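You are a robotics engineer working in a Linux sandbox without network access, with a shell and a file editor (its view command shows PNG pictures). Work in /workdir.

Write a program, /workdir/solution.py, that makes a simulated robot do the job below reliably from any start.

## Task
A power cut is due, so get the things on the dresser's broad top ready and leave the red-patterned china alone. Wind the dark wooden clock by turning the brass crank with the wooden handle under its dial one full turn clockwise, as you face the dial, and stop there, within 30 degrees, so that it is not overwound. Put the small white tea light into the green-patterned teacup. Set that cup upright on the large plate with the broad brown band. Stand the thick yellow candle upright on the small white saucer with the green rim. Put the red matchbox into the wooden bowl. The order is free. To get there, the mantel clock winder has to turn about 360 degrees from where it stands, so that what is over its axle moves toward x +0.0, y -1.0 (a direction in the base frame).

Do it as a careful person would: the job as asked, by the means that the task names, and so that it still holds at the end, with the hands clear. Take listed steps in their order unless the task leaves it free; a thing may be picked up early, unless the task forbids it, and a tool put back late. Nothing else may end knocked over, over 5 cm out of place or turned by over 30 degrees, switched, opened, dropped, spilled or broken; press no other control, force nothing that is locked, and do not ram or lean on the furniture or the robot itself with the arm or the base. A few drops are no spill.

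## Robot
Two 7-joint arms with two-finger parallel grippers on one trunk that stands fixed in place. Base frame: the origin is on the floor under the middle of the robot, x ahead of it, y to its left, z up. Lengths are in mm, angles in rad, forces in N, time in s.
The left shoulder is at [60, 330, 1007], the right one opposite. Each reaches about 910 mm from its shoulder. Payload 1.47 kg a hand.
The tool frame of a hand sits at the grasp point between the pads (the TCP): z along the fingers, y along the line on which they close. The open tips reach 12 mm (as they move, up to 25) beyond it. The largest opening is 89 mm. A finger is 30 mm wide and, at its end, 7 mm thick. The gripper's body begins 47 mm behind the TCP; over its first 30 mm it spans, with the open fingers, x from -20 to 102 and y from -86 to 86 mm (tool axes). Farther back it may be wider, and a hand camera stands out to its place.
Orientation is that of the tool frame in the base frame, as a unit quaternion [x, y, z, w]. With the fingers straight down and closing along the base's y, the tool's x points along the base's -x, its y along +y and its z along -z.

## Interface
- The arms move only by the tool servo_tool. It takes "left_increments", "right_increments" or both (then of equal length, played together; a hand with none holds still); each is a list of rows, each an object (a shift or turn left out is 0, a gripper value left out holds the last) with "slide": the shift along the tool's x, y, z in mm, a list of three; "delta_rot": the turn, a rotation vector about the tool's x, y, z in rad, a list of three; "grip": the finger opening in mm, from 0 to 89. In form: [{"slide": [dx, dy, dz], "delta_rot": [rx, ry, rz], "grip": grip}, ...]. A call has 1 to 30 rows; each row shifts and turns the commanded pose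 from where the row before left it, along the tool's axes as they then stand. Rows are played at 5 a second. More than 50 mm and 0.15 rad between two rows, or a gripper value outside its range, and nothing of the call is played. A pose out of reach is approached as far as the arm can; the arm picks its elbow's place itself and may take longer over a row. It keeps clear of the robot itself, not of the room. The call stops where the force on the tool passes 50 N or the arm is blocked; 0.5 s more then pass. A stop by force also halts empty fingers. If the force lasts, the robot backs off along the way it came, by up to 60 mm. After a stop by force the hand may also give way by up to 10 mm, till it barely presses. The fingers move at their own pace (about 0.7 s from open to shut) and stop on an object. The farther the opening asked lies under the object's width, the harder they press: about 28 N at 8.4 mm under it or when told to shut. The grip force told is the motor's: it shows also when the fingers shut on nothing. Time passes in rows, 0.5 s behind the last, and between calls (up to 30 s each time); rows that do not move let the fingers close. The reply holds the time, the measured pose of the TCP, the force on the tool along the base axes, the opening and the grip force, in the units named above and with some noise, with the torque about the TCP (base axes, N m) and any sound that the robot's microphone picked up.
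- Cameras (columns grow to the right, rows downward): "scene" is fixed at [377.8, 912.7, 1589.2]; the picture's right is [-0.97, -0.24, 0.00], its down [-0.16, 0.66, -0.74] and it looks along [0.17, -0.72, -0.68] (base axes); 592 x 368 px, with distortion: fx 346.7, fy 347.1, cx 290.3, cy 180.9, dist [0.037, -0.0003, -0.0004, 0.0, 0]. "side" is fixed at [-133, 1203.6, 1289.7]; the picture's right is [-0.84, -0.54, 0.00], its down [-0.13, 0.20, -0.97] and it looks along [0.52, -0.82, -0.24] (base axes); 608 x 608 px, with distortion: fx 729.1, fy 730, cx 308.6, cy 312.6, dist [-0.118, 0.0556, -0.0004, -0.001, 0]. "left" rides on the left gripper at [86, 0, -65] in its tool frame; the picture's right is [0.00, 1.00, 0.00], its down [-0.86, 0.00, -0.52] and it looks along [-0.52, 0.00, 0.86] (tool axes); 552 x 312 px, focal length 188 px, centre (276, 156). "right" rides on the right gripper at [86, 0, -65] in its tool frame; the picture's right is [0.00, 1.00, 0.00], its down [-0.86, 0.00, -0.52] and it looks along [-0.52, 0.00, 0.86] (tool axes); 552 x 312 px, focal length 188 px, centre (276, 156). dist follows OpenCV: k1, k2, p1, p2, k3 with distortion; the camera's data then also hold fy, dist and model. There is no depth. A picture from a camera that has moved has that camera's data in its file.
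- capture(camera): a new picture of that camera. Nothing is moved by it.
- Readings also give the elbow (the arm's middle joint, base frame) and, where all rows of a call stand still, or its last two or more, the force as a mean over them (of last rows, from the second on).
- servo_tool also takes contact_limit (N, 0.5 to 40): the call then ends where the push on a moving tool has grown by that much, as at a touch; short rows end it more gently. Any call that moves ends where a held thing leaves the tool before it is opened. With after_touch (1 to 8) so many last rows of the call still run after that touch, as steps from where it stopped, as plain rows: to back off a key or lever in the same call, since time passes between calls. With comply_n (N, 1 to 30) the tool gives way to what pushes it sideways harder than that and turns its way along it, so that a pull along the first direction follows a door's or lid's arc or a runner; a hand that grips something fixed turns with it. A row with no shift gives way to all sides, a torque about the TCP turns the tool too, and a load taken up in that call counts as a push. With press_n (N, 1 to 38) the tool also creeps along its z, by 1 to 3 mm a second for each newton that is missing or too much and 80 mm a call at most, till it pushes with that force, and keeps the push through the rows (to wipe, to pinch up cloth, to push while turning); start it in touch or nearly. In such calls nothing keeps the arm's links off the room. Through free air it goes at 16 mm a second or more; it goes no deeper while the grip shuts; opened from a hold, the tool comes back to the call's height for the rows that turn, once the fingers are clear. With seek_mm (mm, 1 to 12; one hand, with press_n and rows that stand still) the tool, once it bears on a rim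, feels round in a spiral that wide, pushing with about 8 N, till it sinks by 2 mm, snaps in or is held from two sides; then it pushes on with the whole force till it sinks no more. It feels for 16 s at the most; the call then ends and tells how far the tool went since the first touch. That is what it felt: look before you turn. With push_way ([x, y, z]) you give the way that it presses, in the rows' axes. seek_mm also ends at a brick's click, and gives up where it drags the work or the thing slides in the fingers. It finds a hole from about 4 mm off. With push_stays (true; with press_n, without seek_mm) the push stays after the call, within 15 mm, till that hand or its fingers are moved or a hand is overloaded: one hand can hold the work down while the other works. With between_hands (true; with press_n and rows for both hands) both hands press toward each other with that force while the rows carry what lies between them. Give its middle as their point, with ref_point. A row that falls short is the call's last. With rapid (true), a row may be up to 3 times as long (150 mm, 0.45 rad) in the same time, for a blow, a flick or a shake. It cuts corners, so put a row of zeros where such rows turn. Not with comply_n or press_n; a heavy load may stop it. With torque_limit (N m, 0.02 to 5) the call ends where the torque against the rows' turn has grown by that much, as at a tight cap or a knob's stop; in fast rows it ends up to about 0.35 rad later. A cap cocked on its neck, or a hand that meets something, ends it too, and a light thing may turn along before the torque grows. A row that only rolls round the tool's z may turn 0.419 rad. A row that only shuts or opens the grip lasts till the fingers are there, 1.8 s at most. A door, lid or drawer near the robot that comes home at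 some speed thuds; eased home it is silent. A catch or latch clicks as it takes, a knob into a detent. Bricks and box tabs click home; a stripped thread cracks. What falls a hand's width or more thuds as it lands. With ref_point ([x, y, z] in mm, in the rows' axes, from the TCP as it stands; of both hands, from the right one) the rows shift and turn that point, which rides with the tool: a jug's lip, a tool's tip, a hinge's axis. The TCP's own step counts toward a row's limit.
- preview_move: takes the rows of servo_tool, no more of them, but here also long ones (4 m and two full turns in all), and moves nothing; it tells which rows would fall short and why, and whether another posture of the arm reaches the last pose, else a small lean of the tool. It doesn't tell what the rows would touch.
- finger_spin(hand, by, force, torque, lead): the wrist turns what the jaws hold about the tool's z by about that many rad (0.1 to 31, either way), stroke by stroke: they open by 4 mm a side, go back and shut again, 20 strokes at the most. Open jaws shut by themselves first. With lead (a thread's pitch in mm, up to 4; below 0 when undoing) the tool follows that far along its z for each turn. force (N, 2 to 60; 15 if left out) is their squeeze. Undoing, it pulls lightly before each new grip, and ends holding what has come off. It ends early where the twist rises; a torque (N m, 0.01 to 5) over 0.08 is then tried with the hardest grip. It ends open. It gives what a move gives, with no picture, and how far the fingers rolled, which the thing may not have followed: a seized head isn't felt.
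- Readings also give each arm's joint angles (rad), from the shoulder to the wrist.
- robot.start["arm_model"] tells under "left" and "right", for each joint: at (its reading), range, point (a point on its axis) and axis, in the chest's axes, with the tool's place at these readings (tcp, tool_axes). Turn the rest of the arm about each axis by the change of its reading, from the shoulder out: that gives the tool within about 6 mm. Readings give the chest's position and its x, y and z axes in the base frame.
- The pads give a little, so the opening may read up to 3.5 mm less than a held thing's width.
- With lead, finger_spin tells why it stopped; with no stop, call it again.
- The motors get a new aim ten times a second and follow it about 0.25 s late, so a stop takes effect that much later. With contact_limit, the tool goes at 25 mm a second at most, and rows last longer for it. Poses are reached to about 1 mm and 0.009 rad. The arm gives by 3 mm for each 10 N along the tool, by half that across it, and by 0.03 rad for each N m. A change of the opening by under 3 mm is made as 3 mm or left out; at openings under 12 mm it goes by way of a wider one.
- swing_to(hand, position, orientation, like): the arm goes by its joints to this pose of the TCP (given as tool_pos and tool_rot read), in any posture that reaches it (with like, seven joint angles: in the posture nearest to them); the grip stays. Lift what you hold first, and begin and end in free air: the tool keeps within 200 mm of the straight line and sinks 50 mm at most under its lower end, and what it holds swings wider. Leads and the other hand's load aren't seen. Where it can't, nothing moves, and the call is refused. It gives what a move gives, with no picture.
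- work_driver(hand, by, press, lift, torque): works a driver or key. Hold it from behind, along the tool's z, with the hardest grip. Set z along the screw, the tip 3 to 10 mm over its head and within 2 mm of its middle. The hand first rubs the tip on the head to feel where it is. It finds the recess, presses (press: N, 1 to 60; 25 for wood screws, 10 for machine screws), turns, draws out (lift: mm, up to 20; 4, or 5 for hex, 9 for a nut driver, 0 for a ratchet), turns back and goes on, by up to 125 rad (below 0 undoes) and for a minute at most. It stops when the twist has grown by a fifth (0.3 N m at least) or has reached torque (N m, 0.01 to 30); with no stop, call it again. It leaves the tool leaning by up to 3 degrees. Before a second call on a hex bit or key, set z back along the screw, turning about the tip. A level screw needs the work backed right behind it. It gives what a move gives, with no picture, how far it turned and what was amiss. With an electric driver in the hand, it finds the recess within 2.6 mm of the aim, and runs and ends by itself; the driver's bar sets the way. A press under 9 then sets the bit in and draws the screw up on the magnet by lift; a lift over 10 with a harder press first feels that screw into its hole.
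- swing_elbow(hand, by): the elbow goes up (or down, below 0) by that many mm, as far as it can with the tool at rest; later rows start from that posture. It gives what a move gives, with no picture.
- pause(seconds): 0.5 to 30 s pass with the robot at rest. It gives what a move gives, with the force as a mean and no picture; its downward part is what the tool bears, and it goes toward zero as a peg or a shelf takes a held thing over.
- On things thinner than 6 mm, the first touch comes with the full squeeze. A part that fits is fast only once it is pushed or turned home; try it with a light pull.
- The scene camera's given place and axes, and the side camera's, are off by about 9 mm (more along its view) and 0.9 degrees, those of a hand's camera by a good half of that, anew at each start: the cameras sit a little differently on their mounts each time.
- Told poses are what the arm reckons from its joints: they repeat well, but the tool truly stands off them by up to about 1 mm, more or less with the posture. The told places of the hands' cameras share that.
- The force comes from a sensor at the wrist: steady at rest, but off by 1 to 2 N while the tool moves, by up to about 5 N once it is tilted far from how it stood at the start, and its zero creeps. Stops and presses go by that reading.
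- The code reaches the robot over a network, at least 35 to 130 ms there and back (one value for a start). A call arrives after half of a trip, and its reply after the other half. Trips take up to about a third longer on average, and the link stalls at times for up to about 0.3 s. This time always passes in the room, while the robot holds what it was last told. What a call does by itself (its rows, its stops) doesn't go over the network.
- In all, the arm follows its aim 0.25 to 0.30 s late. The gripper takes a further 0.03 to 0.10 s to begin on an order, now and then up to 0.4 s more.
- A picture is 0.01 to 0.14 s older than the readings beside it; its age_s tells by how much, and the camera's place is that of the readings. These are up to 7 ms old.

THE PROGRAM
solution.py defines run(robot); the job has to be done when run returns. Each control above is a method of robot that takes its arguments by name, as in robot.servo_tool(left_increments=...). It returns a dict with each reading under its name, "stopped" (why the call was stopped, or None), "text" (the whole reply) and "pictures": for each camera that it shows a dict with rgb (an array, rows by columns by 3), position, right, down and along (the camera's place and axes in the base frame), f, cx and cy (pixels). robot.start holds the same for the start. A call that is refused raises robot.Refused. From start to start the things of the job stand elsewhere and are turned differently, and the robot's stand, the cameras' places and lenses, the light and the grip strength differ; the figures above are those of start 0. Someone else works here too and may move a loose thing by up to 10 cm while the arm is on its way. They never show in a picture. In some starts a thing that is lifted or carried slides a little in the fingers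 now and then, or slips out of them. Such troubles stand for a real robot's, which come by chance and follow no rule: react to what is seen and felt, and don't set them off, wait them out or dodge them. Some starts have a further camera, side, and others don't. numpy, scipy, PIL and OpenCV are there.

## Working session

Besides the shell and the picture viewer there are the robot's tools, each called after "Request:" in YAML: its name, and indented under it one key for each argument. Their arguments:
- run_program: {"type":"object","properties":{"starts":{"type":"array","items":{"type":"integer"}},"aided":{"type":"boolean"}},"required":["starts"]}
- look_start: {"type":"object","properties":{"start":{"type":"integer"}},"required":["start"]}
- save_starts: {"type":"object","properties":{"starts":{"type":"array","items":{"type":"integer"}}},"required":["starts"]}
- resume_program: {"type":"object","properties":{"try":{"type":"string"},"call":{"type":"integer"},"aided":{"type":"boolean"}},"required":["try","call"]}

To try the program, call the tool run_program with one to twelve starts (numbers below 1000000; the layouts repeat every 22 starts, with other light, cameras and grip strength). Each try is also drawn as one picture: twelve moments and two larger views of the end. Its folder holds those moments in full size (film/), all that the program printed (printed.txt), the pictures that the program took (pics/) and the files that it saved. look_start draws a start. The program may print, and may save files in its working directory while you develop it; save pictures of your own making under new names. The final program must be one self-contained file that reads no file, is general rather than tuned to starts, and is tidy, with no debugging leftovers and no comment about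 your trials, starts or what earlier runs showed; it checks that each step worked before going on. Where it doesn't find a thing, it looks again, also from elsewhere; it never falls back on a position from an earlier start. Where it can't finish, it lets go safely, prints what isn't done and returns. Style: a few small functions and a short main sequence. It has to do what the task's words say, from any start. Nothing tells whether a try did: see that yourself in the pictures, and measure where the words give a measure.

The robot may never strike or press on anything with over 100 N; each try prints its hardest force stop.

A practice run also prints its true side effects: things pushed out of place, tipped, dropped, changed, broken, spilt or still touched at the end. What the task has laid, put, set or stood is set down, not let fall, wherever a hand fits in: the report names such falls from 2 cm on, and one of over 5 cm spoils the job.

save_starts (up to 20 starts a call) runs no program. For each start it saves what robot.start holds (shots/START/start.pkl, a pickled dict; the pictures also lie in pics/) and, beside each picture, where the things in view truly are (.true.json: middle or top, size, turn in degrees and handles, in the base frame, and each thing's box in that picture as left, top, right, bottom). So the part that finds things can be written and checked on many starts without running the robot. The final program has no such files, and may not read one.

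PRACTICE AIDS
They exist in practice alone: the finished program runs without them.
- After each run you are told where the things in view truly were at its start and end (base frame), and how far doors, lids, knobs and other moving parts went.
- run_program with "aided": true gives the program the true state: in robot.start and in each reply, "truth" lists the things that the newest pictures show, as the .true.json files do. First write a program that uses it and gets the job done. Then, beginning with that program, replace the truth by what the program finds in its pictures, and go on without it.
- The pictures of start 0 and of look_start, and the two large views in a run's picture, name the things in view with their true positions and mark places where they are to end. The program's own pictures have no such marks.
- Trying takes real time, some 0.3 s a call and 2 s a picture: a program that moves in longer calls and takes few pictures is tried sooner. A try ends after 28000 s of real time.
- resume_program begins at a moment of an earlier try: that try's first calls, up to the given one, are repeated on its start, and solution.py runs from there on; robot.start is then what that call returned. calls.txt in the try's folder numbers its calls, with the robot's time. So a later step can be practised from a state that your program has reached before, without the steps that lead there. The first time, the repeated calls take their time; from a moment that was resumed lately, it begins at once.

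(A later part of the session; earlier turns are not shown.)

```bash
cd /workdir; mkdir -p dev; cat > dev/list.py <<'E'
import pickle,json,glob,numpy as np
for s in list(range(24))+[44]:
    st=pickle.load(open(f'shots/{s}/start.pkl','rb'))
    T={}
    for f in glob.glob(f'shots/{s}/pics/*.true.json'):
        for t in json.load(open(f))['things']: T[t['name']]=t
    print('==',s,list(st['pictures']),st['left_tool_pos'],st['right_tool_pos'],st['chest position'], st['pictures']['scene']['position'], st['pictures']['scene']['rgb'].shape, st['pictures']['left']['rgb'].shape, st['pictures']['left']['f'])
    for n,t in sorted(T.items()):
        if n=='pencil':continue
        print('   ',n,t['centre'],t.get('size'),t.get('yaw'),t.get('foot_top_z'),t.get('handles',''),t.get('pivot',''),t.get('axis',''),t.get('now',''))
E
python3 dev/list.py
```

```text
== 0 ['scene', 'right', 'left', 'side'] [386.1, 469.8, 1249.4] [319.4, 23.5, 1151.6] [0.0, 0.1, 1007.0] [ 377.8  912.7 1589.2] (368, 592, 3) (312, 552, 3) 187.9
    brown-rimmed plate [589.0, -7.0, 908.0] [210.0, 210.0, 16.0] 177.0 [900.0, 916.0]    
    candle [614.0, -219.0, 945.0] [60.0, 60.0, 89.0] 108.0 [900.0, 989.0]    
    mantel clock [580.0, 580.0, 1022.0] [300.0, 120.0, 245.0] -90.0 [900.0, 1145.0]    
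    mantel clock winder [484.0, 580.0, 951.0] None None None [[468.0, 580.0, 944.0]] [530.0, 580.0, 974.0] [1.0, 0.0, 0.0] 0.0
    matchbox [855.0, -141.0, 908.0] [60.0, 37.0, 16.0] 25.0 [900.0, 916.0]    
    pencil vase [715.0, 500.0, 963.0] [66.0, 66.0, 126.0] 0.0 [900.0, 1026.0]    
    saucer [575.0, 185.0, 905.0] [112.0, 112.0, 10.0] 8.0 [900.0, 910.0]    
    tea light [517.0, 312.0, 907.0] [38.0, 38.0, 15.0] 176.0 [900.0, 915.0]    
    teacup [586.0, 187.0, 932.0] [100.0, 74.0, 57.0] 10.0 [904.0, 961.0]    
    wooden dish [876.0, 141.0, 923.0] [156.0, 148.0, 46.0] 169.0 [900.0, 946.0]    
== 1 ['scene', 'right', 'left', 'side'] [390.6, 15.7, 1281.6] [316.5, -377.0, 1206.7] [0.1, -0.1, 1007.0] [ 917.5  818.  2272.1] (368, 592, 3) (312, 552, 3) 187.9
    brown-rimmed plate [689.0, -476.0, 908.0] [210.0, 210.0, 16.0] 43.0 [900.0, 916.0]    
    candle [393.0, -527.0, 945.0] [60.0, 60.0, 89.0] 156.0 [900.0, 989.0]    
    mantel clock winder [826.0, 72.0, 951.0] None None None [[815.0, 83.0, 944.0]] [859.0, 39.0, 974.0] [0.71, -0.71, 0.0] 0.0
    matchbox [534.0, -580.0, 908.0] [60.0, 37.0, 16.0] 91.0 [900.0, 916.0]    
    saucer [612.0, -272.0, 905.0] [112.0, 112.0, 10.0] -37.0 [900.0, 910.0]    
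    tea light [793.0, -178.0, 907.0] [38.0, 38.0, 15.0] 71.0 [900.0, 915.0]    
    teacup [621.0, -278.0, 932.0] [100.0, 74.0, 57.0] -35.0 [904.0, 961.0]    
    wooden dish [899.0, -320.0, 923.0] [156.0, 148.0, 46.0] -128.0 [900.0, 946.0]    
== 2 ['scene', 'right', 'left', 'side'] [435.1, 470.3, 1151.5] [337.4, -368.2, 1272.3] [0.1, 0.3, 1006.9] [1039.3  388.3 1748.6] (368, 592, 3) (312, 552, 3) 187.9
    brown-rimmed plate [455.0, -406.0, 908.0] [210.0, 210.0, 16.0] -46.0 [900.0, 916.0]    
    candle [405.0, -596.0, 945.0] [60.0, 60.0, 89.0] 20.0 [900.0, 989.0]    
    dresser right glass door [542.0, -511.0, 1626.0] None None None [[659.0, -348.0, 1530.0]] [376.0, -666.0, 1452.0] [0.0, 0.0, 1.0] 0.0
    drinking glass [509.0, -686.0, 1520.0] [72.0, 68.0, 100.0] -111.0 [1470.0, 1570.0]    
    mantel clock winder [789.0, 106.0, 951.0] None None None [[778.0, 117.0, 944.0]] [822.0, 73.0, 974.0] [0.71, -0.71, 0.0] 0.0
    matchbox [275.0, -525.0, 908.0] [60.0, 37.0, 16.0] -150.0 [900.0, 916.0]    
    saucer [568.0, -726.0, 1176.0] [132.0, 132.0, 11.0] -116.0 [1170.0, 1181.0]    
    tea light [694.0, -95.0, 907.0] [38.0, 38.0, 15.0] 33.0 [900.0, 915.0]    
    teacup [557.0, -729.0, 1202.0] [100.0, 74.0, 57.0] -165.0 [1174.0, 1231.0]    
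    wooden dish [748.0, -321.0, 923.0] [156.0, 148.0, 46.0] 119.0 [900.0, 946.0]    
== 3 ['scene', 'right', 'left', 'side'] [382.8, 80.9, 1211.2] [417.6, -281.4, 1180.8] [0.0, -0.1, 1007.2] [ 390.6  453.4 1853.9] (368, 592, 3) (312, 552, 3) 187.9
    brown-rimmed plate [618.0, -330.0, 908.0] [210.0, 210.0, 16.0] 0.0 [900.0, 916.0]    
    candle [650.0, -520.0, 945.0] [60.0, 60.0, 89.0] -54.0 [900.0, 989.0]    
    mantel clock [548.0, 230.0, 1022.0] [300.0, 120.0, 245.0] -90.0 [900.0, 1145.0]    
    mantel clock winder [452.0, 230.0, 951.0] None None None [[436.0, 230.0, 944.0]] [498.0, 230.0, 974.0] [1.0, 0.0, 0.0] 0.0
    matchbox [779.0, -478.0, 908.0] [60.0, 37.0, 16.0] 150.0 [900.0, 916.0]    
    pencil vase [683.0, 150.0, 963.0] [66.0, 66.0, 126.0] 0.0 [900.0, 1026.0]    
    saucer [543.0, -165.0, 905.0] [112.0, 112.0, 10.0] 8.0 [900.0, 910.0]    
    tea light [584.0, -36.0, 907.0] [38.0, 38.0, 15.0] -6.0 [900.0, 915.0]    
    teacup [554.0, -163.0, 932.0] [100.0, 74.0, 57.0] 10.0 [904.0, 961.0]    
    wooden dish [856.0, -13.0, 923.0] [156.0, 148.0, 46.0] 99.0 [900.0, 946.0]    
== 4 ['scene', 'right', 'left', 'side'] [314.1, 63.3, 1251.2] [329.9, -210.8, 1244.5] [-0.1, -0.2, 1007.1] [ 303.3  505.4 1724.3] (368, 592, 3) (312, 552, 3) 187.9
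    brown-rimmed plate [806.0, -402.0, 908.0] [210.0, 210.0, 16.0] 14.0 [900.0, 916.0]    
    candle [626.0, -522.0, 945.0] [60.0, 60.0, 89.0] 62.0 [900.0, 989.0]    
    mantel clock winder [571.0, 230.0, 951.0] None None None [[555.0, 230.0, 944.0]] [617.0, 230.0, 974.0] [1.0, 0.0, 0.0] 0.0
    matchbox [558.0, -425.0, 908.0] [60.0, 37.0, 16.0] 128.0 [900.0, 916.0]    
    saucer [662.0, -165.0, 905.0] [112.0, 112.0, 10.0] 8.0 [900.0, 910.0]    
    tea light [540.0, -81.0, 907.0] [38.0, 38.0, 15.0] -8.0 [900.0, 915.0]    
    teacup [673.0, -163.0, 932.0] [100.0, 74.0, 57.0] 10.0 [904.0, 961.0]    
    wooden dish [886.0, -21.0, 923.0] [156.0, 148.0, 46.0] -34.0 [900.0, 946.0]    
== 5 ['scene', 'right', 'left', 'side'] [318.8, -31.4, 1151.3] [344.7, -357.0, 1227.6] [0.2, -0.2, 1007.0] [ 963.2  468.9 1955.1] (368, 592, 3) (312, 552, 3) 187.9
    brown-rimmed plate [400.0, -473.0, 908.0] [210.0, 210.0, 16.0] 59.0 [900.0, 916.0]    
    candle [290.0, -619.0, 945.0] [60.0, 60.0, 89.0] -109.0 [900.0, 989.0]    
    mantel clock winder [728.0, 44.0, 951.0] None None None [[717.0, 55.0, 944.0]] [761.0, 12.0, 974.0] [0.71, -0.71, 0.0] 0.0
    matchbox [522.0, -622.0, 908.0] [60.0, 37.0, 16.0] -141.0 [900.0, 916.0]    
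    saucer [702.0, -592.0, 1176.0] [132.0, 132.0, 11.0] -73.0 [1170.0, 1181.0]    
    tea light [631.0, -164.0, 907.0] [38.0, 38.0, 15.0] -16.0 [900.0, 915.0]    
    teacup [691.0, -595.0, 1202.0] [100.0, 74.0, 57.0] -165.0 [1174.0, 1231.0]    
    wooden dish [716.0, -399.0, 923.0] [156.0, 148.0, 46.0] -81.0 [900.0, 946.0]    
== 6 ['scene', 'right', 'left', 'side'] [186.0, 710.0, 1211.2] [319.5, 22.6, 1189.5] [-0.2, 0.1, 1007.0] [ 405.8 -532.2 1564.1] (368, 592, 3) (312, 552, 3) 187.9
    brown-rimmed plate [750.0, 230.0, 908.0] [210.0, 210.0, 16.0] 0.0 [900.0, 916.0]    
    candle [774.0, -19.0, 945.0] [60.0, 60.0, 89.0] 1.0 [900.0, 989.0]    
    mantel clock winder [584.0, 790.0, 951.0] None None None [[568.0, 790.0, 944.0]] [630.0, 790.0, 974.0] [1.0, 0.0, 0.0] 0.0
    matchbox [896.0, 163.0, 908.0] [60.0, 37.0, 16.0] -103.0 [900.0, 916.0]    
    saucer [675.0, 395.0, 905.0] [112.0, 112.0, 10.0] 8.0 [900.0, 910.0]    
    tea light [691.0, 597.0, 907.0] [38.0, 38.0, 15.0] -115.0 [900.0, 915.0]    
    teacup [686.0, 397.0, 932.0] [100.0, 74.0, 57.0] 10.0 [904.0, 961.0]    
    wooden dish [882.0, 536.0, 923.0] [156.0, 148.0, 46.0] 15.0 [900.0, 946.0]    
== 7 ['scene', 'right', 'left', 'side'] [317.7, -41.2, 1151.5] [428.8, -506.3, 1210.3] [-0.1, 0.2, 1006.9] [ 882.3  646.  1841. ] (368, 592, 3) (312, 552, 3) 187.9
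    brown-rimmed plate [553.0, -618.0, 908.0] [210.0, 210.0, 16.0] 125.0 [900.0, 916.0]    
    candle [347.0, -564.0, 945.0] [60.0, 60.0, 89.0] -32.0 [900.0, 989.0]    
    drinking glass [509.0, -686.0, 1520.0] [72.0, 68.0, 100.0] -111.0 [1470.0, 1570.0]    
    mantel clock winder [741.0, 58.0, 951.0] None None None [[730.0, 69.0, 944.0]] [774.0, 25.0, 974.0] [0.71, -0.71, 0.0] 0.0
    matchbox [356.0, -371.0, 908.0] [60.0, 37.0, 16.0] -114.0 [900.0, 916.0]    
    saucer [773.0, -521.0, 1176.0] [132.0, 132.0, 11.0] -73.0 [1170.0, 1181.0]    
    tea light [572.0, -153.0, 907.0] [38.0, 38.0, 15.0] 178.0 [900.0, 915.0]    
    teacup [762.0, -524.0, 1202.0] [100.0, 74.0, 57.0] -165.0 [1174.0, 1231.0]    
    wooden dish [751.0, -391.0, 923.0] [156.0, 148.0, 46.0] 25.0 [900.0, 946.0]    
== 8 ['scene', 'right', 'left', 'side'] [306.5, 92.7, 1257.4] [361.8, -152.5, 1253.1] [-0.1, 0.1, 1006.8] [ 400.1  707.1 1610.9] (368, 592, 3) (312, 552, 3) 187.9
    brown-rimmed plate [707.0, -230.0, 908.0] [210.0, 210.0, 16.0] 0.0 [900.0, 916.0]    
    candle [528.0, -264.0, 945.0] [60.0, 60.0, 89.0] -140.0 [900.0, 989.0]    
    mantel clock winder [541.0, 330.0, 951.0] None None None [[525.0, 330.0, 944.0]] [587.0, 330.0, 974.0] [1.0, 0.0, 0.0] 0.0
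    matchbox [849.0, -378.0, 908.0] [60.0, 37.0, 16.0] 90.0 [900.0, 916.0]    
    saucer [632.0, -65.0, 905.0] [112.0, 112.0, 10.0] 8.0 [900.0, 910.0]    
    tea light [524.0, -130.0, 907.0] [38.0, 38.0, 15.0] 150.0 [900.0, 915.0]    
    teacup [643.0, -63.0, 932.0] [100.0, 74.0, 57.0] 10.0 [904.0, 961.0]    
    wooden dish [822.0, 93.0, 923.0] [156.0, 148.0, 46.0] 94.0 [900.0, 946.0]    
== 9 ['scene', 'right', 'left', 'side'] [383.8, 79.7, 1204.6] [316.1, -231.1, 1218.1] [0.0, -0.1, 1007.0] [ 402.8  727.2 1575.2] (368, 592, 3) (312, 552, 3) 187.9
    brown-rimmed plate [784.0, -268.0, 908.0] [210.0, 210.0, 16.0] -82.0 [900.0, 916.0]    
    candle [537.0, -493.0, 945.0] [60.0, 60.0, 89.0] 174.0 [900.0, 989.0]    
    mantel clock [580.0, 290.0, 1022.0] [300.0, 120.0, 245.0] -90.0 [900.0, 1145.0]    
    mantel clock winder [484.0, 290.0, 951.0] None None None [[468.0, 290.0, 944.0]] [530.0, 290.0, 974.0] [1.0, 0.0, 0.0] 0.0
    matchbox [785.0, -466.0, 908.0] [60.0, 37.0, 16.0] 88.0 [900.0, 916.0]    
    pencil vase [715.0, 210.0, 963.0] [66.0, 66.0, 126.0] 0.0 [900.0, 1026.0]    
    saucer [575.0, -105.0, 905.0] [112.0, 112.0, 10.0] 8.0 [900.0, 910.0]    
    tea light [552.0, 65.0, 907.0] [38.0, 38.0, 15.0] -35.0 [900.0, 915.0]    
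    teacup [586.0, -103.0, 932.0] [100.0, 74.0, 57.0] 10.0 [904.0, 961.0]    
    wooden dish [784.0, 23.0, 923.0] [156.0, 148.0, 46.0] 148.0 [900.0, 946.0]    
== 10 ['scene', 'right', 'left', 'side'] [344.2, 402.8, 1189.1] [270.7, -375.0, 1268.9] [0.1, -0.1, 1006.9] [ 687.1  621.5 2202.1] (368, 592, 3) (312, 552, 3) 187.9
    brown-rimmed plate [366.0, -506.0, 908.0] [210.0, 210.0, 16.0] 38.0 [900.0, 916.0]    
    candle [211.0, -643.0, 945.0] [60.0, 60.0, 89.0] -116.0 [900.0, 989.0]    
    mantel clock winder [708.0, 24.0, 951.0] None None None [[697.0, 35.0, 944.0]] [741.0, -8.0, 974.0] [0.71, -0.71, 0.0] 0.0
    matchbox [531.0, -687.0, 908.0] [60.0, 37.0, 16.0] 69.0 [900.0, 916.0]    
    saucer [494.0, -320.0, 905.0] [112.0, 112.0, 10.0] -37.0 [900.0, 910.0]    
    tea light [606.0, -265.0, 907.0] [38.0, 38.0, 15.0] -135.0 [900.0, 915.0]    
    teacup [503.0, -326.0, 932.0] [100.0, 74.0, 57.0] -35.0 [904.0, 961.0]    
    wooden dish [791.0, -518.0, 923.0] [156.0, 148.0, 46.0] -41.0 [900.0, 946.0]    
== 11 ['scene', 'right', 'left', 'side'] [372.1, 275.5, 1185.5] [457.9, -67.0, 1193.8] [0.0, -0.2, 1007.1] [ 214.3  906.2 2027. ] (368, 592, 3) (312, 552, 3) 187.9
    brown-rimmed plate [848.0, -69.0, 908.0] [210.0, 210.0, 16.0] -119.0 [900.0, 916.0]    
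    candle [694.0, -326.0, 945.0] [60.0, 60.0, 89.0] -168.0 [900.0, 989.0]    
    mantel clock [580.0, 505.0, 1022.0] [300.0, 120.0, 245.0] -90.0 [900.0, 1145.0]    
    mantel clock winder [484.0, 505.0, 951.0] None None None [[468.0, 505.0, 944.0]] [530.0, 505.0, 974.0] [1.0, 0.0, 0.0] 0.0
    matchbox [650.0, -237.0, 908.0] [60.0, 37.0, 16.0] 176.0 [900.0, 916.0]    
    pencil vase [715.0, 425.0, 963.0] [66.0, 66.0, 126.0] 0.0 [900.0, 1026.0]    
    saucer [575.0, 110.0, 905.0] [112.0, 112.0, 10.0] 8.0 [900.0, 910.0]    
    tea light [552.0, 247.0, 907.0] [38.0, 38.0, 15.0] 68.0 [900.0, 915.0]    
    teacup [586.0, 112.0, 932.0] [100.0, 74.0, 57.0] 10.0 [904.0, 961.0]    
    wooden dish [879.0, 299.0, 923.0] [156.0, 148.0, 46.0] 79.0 [900.0, 946.0]    
== 12 ['scene', 'right', 'left', 'side'] [362.6, 148.1, 1179.2] [352.7, -169.3, 1247.8] [0.0, 0.1, 1007.0] [ 135.9 -702.  1656.9] (368, 592, 3) (312, 552, 3) 187.9
    brown-rimmed plate [650.0, -263.0, 908.0] [210.0, 210.0, 16.0] 0.0 [900.0, 916.0]    
    candle [564.0, -429.0, 945.0] [60.0, 60.0, 89.0] -129.0 [900.0, 989.0]    
    mantel clock [580.0, 297.0, 1022.0] [300.0, 120.0, 245.0] -90.0 [900.0, 1145.0]    
    mantel clock winder [484.0, 297.0, 951.0] None None None [[468.0, 297.0, 944.0]] [530.0, 297.0, 974.0] [1.0, 0.0, 0.0] 0.0
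    matchbox [821.0, -349.0, 908.0] [60.0, 37.0, 16.0] -122.0 [900.0, 916.0]    
    pencil vase [715.0, 217.0, 963.0] [66.0, 66.0, 126.0] 0.0 [900.0, 1026.0]    
    saucer [575.0, -98.0, 905.0] [112.0, 112.0, 10.0] 8.0 [900.0, 910.0]    
    tea light [529.0, 99.0, 907.0] [38.0, 38.0, 15.0] 66.0 [900.0, 915.0]    
    teacup [586.0, -96.0, 932.0] [100.0, 74.0, 57.0] 10.0 [904.0, 961.0]    
    wooden dish [868.0, 87.0, 923.0] [156.0, 148.0, 46.0] -2.0 [900.0, 946.0]    
== 13 ['scene', 'right', 'left', 'side'] [391.0, 17.2, 1278.7] [277.4, -277.0, 1246.0] [0.0, 0.1, 1007.1] [ 840.4  646.2 1935.7] (368, 592, 3) (312, 552, 3) 187.9
    brown-rimmed plate [477.0, -439.0, 908.0] [210.0, 210.0, 16.0] -45.0 [900.0, 916.0]    
    candle [236.0, -515.0, 945.0] [60.0, 60.0, 89.0] -51.0 [900.0, 989.0]    
    mantel clock winder [772.0, 88.0, 951.0] None None None [[761.0, 99.0, 944.0]] [805.0, 55.0, 974.0] [0.71, -0.71, 0.0] 0.0
    matchbox [574.0, -547.0, 908.0] [60.0, 37.0, 16.0] 59.0 [900.0, 916.0]    
    saucer [557.0, -256.0, 905.0] [112.0, 112.0, 10.0] -37.0 [900.0, 910.0]    
    tea light [665.0, -74.0, 907.0] [38.0, 38.0, 15.0] -82.0 [900.0, 915.0]    
    teacup [566.0, -262.0, 932.0] [100.0, 74.0, 57.0] -35.0 [904.0, 961.0]    
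    wooden dish [794.0, -353.0, 923.0] [156.0, 148.0, 46.0] -179.0 [900.0, 946.0]    
== 14 ['scene', 'right', 'left', 'side'] [345.7, 183.1, 1248.1] [377.1, -104.4, 1181.0] [-0.0, -0.1, 1007.1] [ 282.4  518.5 1819.3] (368, 592, 3) (312, 552, 3) 187.9
    brown-rimmed plate [832.0, -93.0, 908.0] [210.0, 210.0, 16.0] 96.0 [900.0, 916.0]    
    candle [556.0, -236.0, 945.0] [60.0, 60.0, 89.0] -131.0 [900.0, 989.0]    
    mantel clock [616.0, 430.0, 1022.0] [300.0, 120.0, 245.0] -90.0 [900.0, 1145.0]    
    mantel clock winder [520.0, 430.0, 951.0] None None None [[504.0, 430.0, 944.0]] [566.0, 430.0, 974.0] [1.0, 0.0, 0.0] 0.0
    matchbox [550.0, -327.0, 908.0] [60.0, 37.0, 16.0] -97.0 [900.0, 916.0]    
    saucer [611.0, 35.0, 905.0] [112.0, 112.0, 10.0] 8.0 [900.0, 910.0]    
    tea light [510.0, 312.0, 907.0] [38.0, 38.0, 15.0] 4.0 [900.0, 915.0]    
    teacup [622.0, 37.0, 932.0] [100.0, 74.0, 57.0] 10.0 [904.0, 961.0]    
    wooden dish [911.0, 255.0, 923.0] [156.0, 148.0, 46.0] -4.0 [900.0, 946.0]    
== 15 ['scene', 'right', 'left', 'side'] [318.5, 635.8, 1178.2] [379.2, -100.2, 1175.8] [-0.0, 0.0, 1007.0] [  44.6  570.8 1806.3] (368, 592, 3) (312, 552, 3) 187.9
    brown-rimmed plate [615.0, -130.0, 908.0] [210.0, 210.0, 16.0] 0.0 [900.0, 916.0]    
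    candle [554.0, -321.0, 945.0] [60.0, 60.0, 89.0] -132.0 [900.0, 989.0]    
    mantel clock [545.0, 430.0, 1022.0] [300.0, 120.0, 245.0] -90.0 [900.0, 1145.0]    
    mantel clock winder [449.0, 430.0, 951.0] None None None [[433.0, 430.0, 944.0]] [495.0, 430.0, 974.0] [1.0, 0.0, 0.0] 0.0
    matchbox [840.0, -230.0, 908.0] [60.0, 37.0, 16.0] 59.0 [900.0, 916.0]    
    saucer [540.0, 35.0, 905.0] [112.0, 112.0, 10.0] 8.0 [900.0, 910.0]    
    tea light [525.0, 217.0, 907.0] [38.0, 38.0, 15.0] 89.0 [900.0, 915.0]    
    teacup [551.0, 37.0, 932.0] [100.0, 74.0, 57.0] 10.0 [904.0, 961.0]    
    wooden dish [753.0, 188.0, 923.0] [156.0, 148.0, 46.0] -65.0 [900.0, 946.0]    
== 16 ['scene', 'right', 'left', 'side'] [374.7, 271.6, 1211.9] [319.5, -22.6, 1151.2] [0.1, 0.1, 1007.0] [ 320.6 -357.6 1824.7] (368, 592, 3) (312, 552, 3) 187.9
    brown-rimmed plate [690.0, -30.0, 908.0] [210.0, 210.0, 16.0] 0.0 [900.0, 916.0]    
    candle [515.0, -169.0, 945.0] [60.0, 60.0, 89.0] -174.0 [900.0, 989.0]    
    mantel clock [620.0, 530.0, 1022.0] [300.0, 120.0, 245.0] -90.0 [900.0, 1145.0]    
    mantel clock winder [524.0, 530.0, 951.0] None None None [[508.0, 530.0, 944.0]] [570.0, 530.0, 974.0] [1.0, 0.0, 0.0] 0.0
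    matchbox [686.0, -209.0, 908.0] [60.0, 37.0, 16.0] -33.0 [900.0, 916.0]    
    saucer [615.0, 135.0, 905.0] [112.0, 112.0, 10.0] 8.0 [900.0, 910.0]    
    tea light [510.0, 370.0, 907.0] [38.0, 38.0, 15.0] 160.0 [900.0, 915.0]    
    teacup [626.0, 137.0, 932.0] [100.0, 74.0, 57.0] 10.0 [904.0, 961.0]    
    wooden dish [929.0, 168.0, 923.0] [156.0, 148.0, 46.0] -68.0 [900.0, 946.0]    
== 17 ['scene', 'right', 'left', 'side'] [344.9, 403.2, 1151.1] [393.9, -471.5, 1179.7] [-0.0, 0.2, 1006.9] [ 564.7  376.8 1929.4] (368, 592, 3) (312, 552, 3) 187.9
    brown-rimmed plate [365.0, -619.0, 908.0] [210.0, 210.0, 16.0] -45.0 [900.0, 916.0]    
    candle [192.0, -537.0, 945.0] [60.0, 60.0, 89.0] -43.0 [900.0, 989.0]    
    mantel clock winder [643.0, -106.0, 951.0] None None None [[632.0, -95.0, 944.0]] [676.0, -138.0, 974.0] [0.71, -0.71, 0.0] 0.0
    matchbox [448.0, -757.0, 908.0] [60.0, 37.0, 16.0] 154.0 [900.0, 916.0]    
    saucer [769.0, -525.0, 1176.0] [132.0, 132.0, 11.0] -72.0 [1170.0, 1181.0]    
    tea light [575.0, -312.0, 907.0] [38.0, 38.0, 15.0] -109.0 [900.0, 915.0]    
    teacup [759.0, -528.0, 1202.0] [100.0, 74.0, 57.0] -161.0 [1174.0, 1231.0]    
    wooden dish [713.0, -471.0, 923.0] [156.0, 148.0, 46.0] -47.0 [900.0, 946.0]    
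== 18 ['scene', 'right', 'left', 'side'] [339.9, 419.5, 1151.5] [407.5, -506.4, 1211.8] [-0.1, -0.2, 1007.0] [ 758.7  616.4 2206.7] (368, 592, 3) (312, 552, 3) 187.9
    brown-rimmed plate [488.0, -622.0, 908.0] [210.0, 210.0, 16.0] 128.0 [900.0, 916.0]    
    candle [211.0, -638.0, 945.0] [60.0, 60.0, 89.0] -56.0 [900.0, 989.0]    
    drinking glass [499.0, -696.0, 1520.0] [72.0, 68.0, 100.0] -108.0 [1470.0, 1570.0]    
    mantel clock winder [690.0, 7.0, 951.0] None None None [[680.0, 18.0, 944.0]] [723.0, -26.0, 974.0] [0.71, -0.71, 0.0] 0.0
    matchbox [403.0, -760.0, 908.0] [60.0, 37.0, 16.0] -59.0 [900.0, 916.0]    
    saucer [702.0, -592.0, 1176.0] [132.0, 132.0, 11.0] -73.0 [1170.0, 1181.0]    
    tea light [564.0, -264.0, 907.0] [38.0, 38.0, 15.0] 70.0 [900.0, 915.0]    
    teacup [691.0, -595.0, 1202.0] [100.0, 74.0, 57.0] -165.0 [1174.0, 1231.0]    
    wooden dish [841.0, -459.0, 923.0] [156.0, 148.0, 46.0] 92.0 [900.0, 946.0]    
== 19 ['scene', 'right', 'left', 'side'] [318.9, -29.9, 1151.5] [313.7, -340.9, 1267.1] [-0.0, -0.0, 1007.1] [ 980.6 -673.4 1725.8] (368, 592, 3) (312, 552, 3) 187.9
    brown-rimmed plate [56.0, -809.0, 908.0] [210.0, 210.0, 16.0] -85.0 [900.0, 916.0]    
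    candle [-226.0, -692.0, 945.0] [60.0, 60.0, 89.0] 171.0 [900.0, 989.0]    
    mantel clock winder [606.0, -484.0, 951.0] None None None [[606.0, -468.0, 944.0]] [606.0, -530.0, 974.0] [0.0, -1.0, 0.0] 0.0
    matchbox [-9.0, -624.0, 908.0] [60.0, 37.0, 16.0] 117.0 [900.0, 916.0]    
    saucer [211.0, -575.0, 905.0] [112.0, 112.0, 10.0] -82.0 [900.0, 910.0]    
    tea light [380.0, -618.0, 907.0] [38.0, 38.0, 15.0] 59.0 [900.0, 915.0]    
    teacup [213.0, -586.0, 932.0] [100.0, 74.0, 57.0] -80.0 [904.0, 961.0]    
    wooden dish [433.0, -900.0, 923.0] [156.0, 148.0, 46.0] 151.0 [900.0, 946.0]    
== 20 ['scene', 'right', 'left', 'side'] [344.7, 402.6, 1152.5] [251.1, -388.4, 1250.4] [-0.0, -0.1, 1007.2] [ 704.7  587.4 1696. ] (368, 592, 3) (312, 552, 3) 187.9
    brown-rimmed plate [342.0, -577.0, 908.0] [210.0, 210.0, 16.0] -45.0 [900.0, 916.0]    
    candle [170.0, -648.0, 945.0] [60.0, 60.0, 89.0] -135.0 [900.0, 989.0]    
    mantel clock winder [621.0, -63.0, 951.0] None None None [[610.0, -52.0, 944.0]] [653.0, -96.0, 974.0] [0.71, -0.71, 0.0] 0.0
    matchbox [425.0, -737.0, 908.0] [60.0, 37.0, 16.0] 102.0 [900.0, 916.0]    
    saucer [406.0, -407.0, 905.0] [112.0, 112.0, 10.0] -37.0 [900.0, 910.0]    
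    tea light [515.0, -233.0, 907.0] [38.0, 38.0, 15.0] 11.0 [900.0, 915.0]    
    teacup [415.0, -414.0, 932.0] [100.0, 74.0, 57.0] -35.0 [904.0, 961.0]    
    wooden dish [708.0, -498.0, 923.0] [156.0, 148.0, 46.0] 95.0 [900.0, 946.0]    
== 21 ['scene', 'right', 'left', 'side'] [344.2, 402.8, 1235.7] [348.4, -427.8, 1176.2] [0.0, 0.0, 1007.1] [ 381.   533.9 1854.8] (368, 592, 3) (312, 552, 3) 187.9
    brown-rimmed plate [368.0, -622.0, 908.0] [210.0, 210.0, 16.0] -45.0 [900.0, 916.0]    
    candle [118.0, -625.0, 945.0] [60.0, 60.0, 89.0] 100.0 [900.0, 989.0]    
    mantel clock winder [646.0, -109.0, 951.0] None None None [[635.0, -97.0, 944.0]] [679.0, -141.0, 974.0] [0.71, -0.71, 0.0] 0.0
    matchbox [429.0, -837.0, 908.0] [60.0, 37.0, 16.0] 88.0 [900.0, 916.0]    
    saucer [769.0, -525.0, 1176.0] [132.0, 132.0, 11.0] -72.0 [1170.0, 1181.0]    
    tea light [520.0, -271.0, 907.0] [38.0, 38.0, 15.0] -58.0 [900.0, 915.0]    
    teacup [759.0, -528.0, 1202.0] [100.0, 74.0, 57.0] -161.0 [1174.0, 1231.0]    
    wooden dish [630.0, -550.0, 923.0] [156.0, 148.0, 46.0] 31.0 [900.0, 946.0]    
== 22 ['scene', 'right', 'left', 'side'] [391.6, 469.6, 1201.1] [319.8, -18.7, 1207.0] [0.1, -0.1, 1007.2] [ 400.9  906.  1607.6] (368, 592, 3) (312, 552, 3) 187.9
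    brown-rimmed plate [589.0, -7.0, 908.0] [210.0, 210.0, 16.0] 177.0 [900.0, 916.0]    
    candle [614.0, -219.0, 945.0] [60.0, 60.0, 89.0] 108.0 [900.0, 989.0]    
    mantel clock [580.0, 580.0, 1022.0] [300.0, 120.0, 245.0] -90.0 [900.0, 1145.0]    
    mantel clock winder [484.0, 580.0, 951.0] None None None [[468.0, 580.0, 944.0]] [530.0, 580.0, 974.0] [1.0, 0.0, 0.0] 0.0
    matchbox [855.0, -141.0, 908.0] [60.0, 37.0, 16.0] 25.0 [900.0, 916.0]    
    pencil vase [715.0, 500.0, 963.0] [66.0, 66.0, 126.0] 0.0 [900.0, 1026.0]    
    saucer [575.0, 185.0, 905.0] [112.0, 112.0, 10.0] 8.0 [900.0, 910.0]    
    tea light [517.0, 312.0, 907.0] [38.0, 38.0, 15.0] 176.0 [900.0, 915.0]    
    teacup [586.0, 187.0, 932.0] [100.0, 74.0, 57.0] 10.0 [904.0, 961.0]    
    wooden dish [876.0, 141.0, 923.0] [156.0, 148.0, 46.0] 169.0 [900.0, 946.0]    
== 23 ['scene', 'right', 'left', 'side'] [391.1, 16.6, 1275.4] [408.9, -467.1, 1186.0] [0.1, -0.1, 1006.9] [ 767.2  755.9 1769.6] (368, 592, 3) (312, 552, 3) 187.9
    brown-rimmed plate [689.0, -476.0, 908.0] [210.0, 210.0, 16.0] 43.0 [900.0, 916.0]    
    candle [393.0, -527.0, 945.0] [60.0, 60.0, 89.0] 156.0 [900.0, 989.0]    
    dresser right drawer [559.0, -477.0, 769.0] None None None [[421.0, -340.0, 804.0]]  [-0.71, 0.71, 0.0] 0.0
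    mantel clock winder [826.0, 72.0, 951.0] None None None [[815.0, 83.0, 944.0]] [859.0, 39.0, 974.0] [0.71, -0.71, 0.0] 0.0
    matchbox [534.0, -580.0, 908.0] [60.0, 37.0, 16.0] 91.0 [900.0, 916.0]    
    saucer [843.0, -521.0, 1176.0] [132.0, 132.0, 11.0] -73.0 [1170.0, 1181.0]    
    tea light [793.0, -178.0, 907.0] [38.0, 38.0, 15.0] 71.0 [900.0, 915.0]    
    teacup [833.0, -524.0, 1202.0] [100.0, 74.0, 57.0] -165.0 [1174.0, 1231.0]    
    wooden dish [899.0, -320.0, 923.0] [156.0, 148.0, 46.0] -128.0 [900.0, 946.0]    
== 44 ['scene', 'right', 'left', 'side'] [316.7, 337.6, 1194.8] [319.1, 22.2, 1152.4] [-0.3, 0.2, 1006.9] [ 398.2  890.7 2112.1] (368, 592, 3) (312, 552, 3) 187.9
    brown-rimmed plate [589.0, -7.0, 908.0] [210.0, 210.0, 16.0] 177.0 [900.0, 916.0]    
    candle [614.0, -219.0, 945.0] [60.0, 60.0, 89.0] 108.0 [900.0, 989.0]    
    mantel clock [580.0, 580.0, 1022.0] [300.0, 120.0, 245.0] -90.0 [900.0, 1145.0]    
    mantel clock winder [484.0, 580.0, 951.0] None None None [[468.0, 580.0, 944.0]] [530.0, 580.0, 974.0] [1.0, 0.0, 0.0] 0.0
    matchbox [855.0, -141.0, 908.0] [60.0, 37.0, 16.0] 25.0 [900.0, 916.0]    
    saucer [575.0, 185.0, 905.0] [112.0, 112.0, 10.0] 8.0 [900.0, 910.0]    
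    tea light [517.0, 312.0, 907.0] [38.0, 38.0, 15.0] 176.0 [900.0, 915.0]    
    teacup [586.0, 187.0, 932.0] [100.0, 74.0, 57.0] 10.0 [904.0, 961.0]    
    wooden dish [876.0, 141.0, 923.0] [156.0, 148.0, 46.0] 169.0 [900.0, 946.0]    
```

```bash
cd /workdir; cat > dev/mont.py <<'E'
import pickle,json,glob,numpy as np,cv2,sys
def sheet(cam,ids,cols,name):
    ims=[]
    for s in ids:
        st=pickle.load(open(f'shots/{s}/start.pkl','rb'))
        im=st['pictures'][cam]['rgb'][:,:,::-1].copy()
        cv2.putText(im,str(s),(5,20),0,0.7,(0,255,255),2)
        ims.append(im)
    while len(ims)%cols: ims.append(ims[0]*0)
    cv2.imwrite(name,np.vstack([np.hstack(ims[i:i+cols]) for i in range(0,len(ims),cols)]))
sheet('scene',range(12),3,'dev/scene_a.png')
sheet('scene',range(12,24),3,'dev/scene_b.png')
sheet('right',range(12),3,'dev/right_a.png')
sheet('left',range(12),3,'dev/left_a.png')
sheet('side',[0,1,2,3,6,19],3,'dev/side_a.png')
E
python3 dev/mont.py
```

```text
(no output)
```

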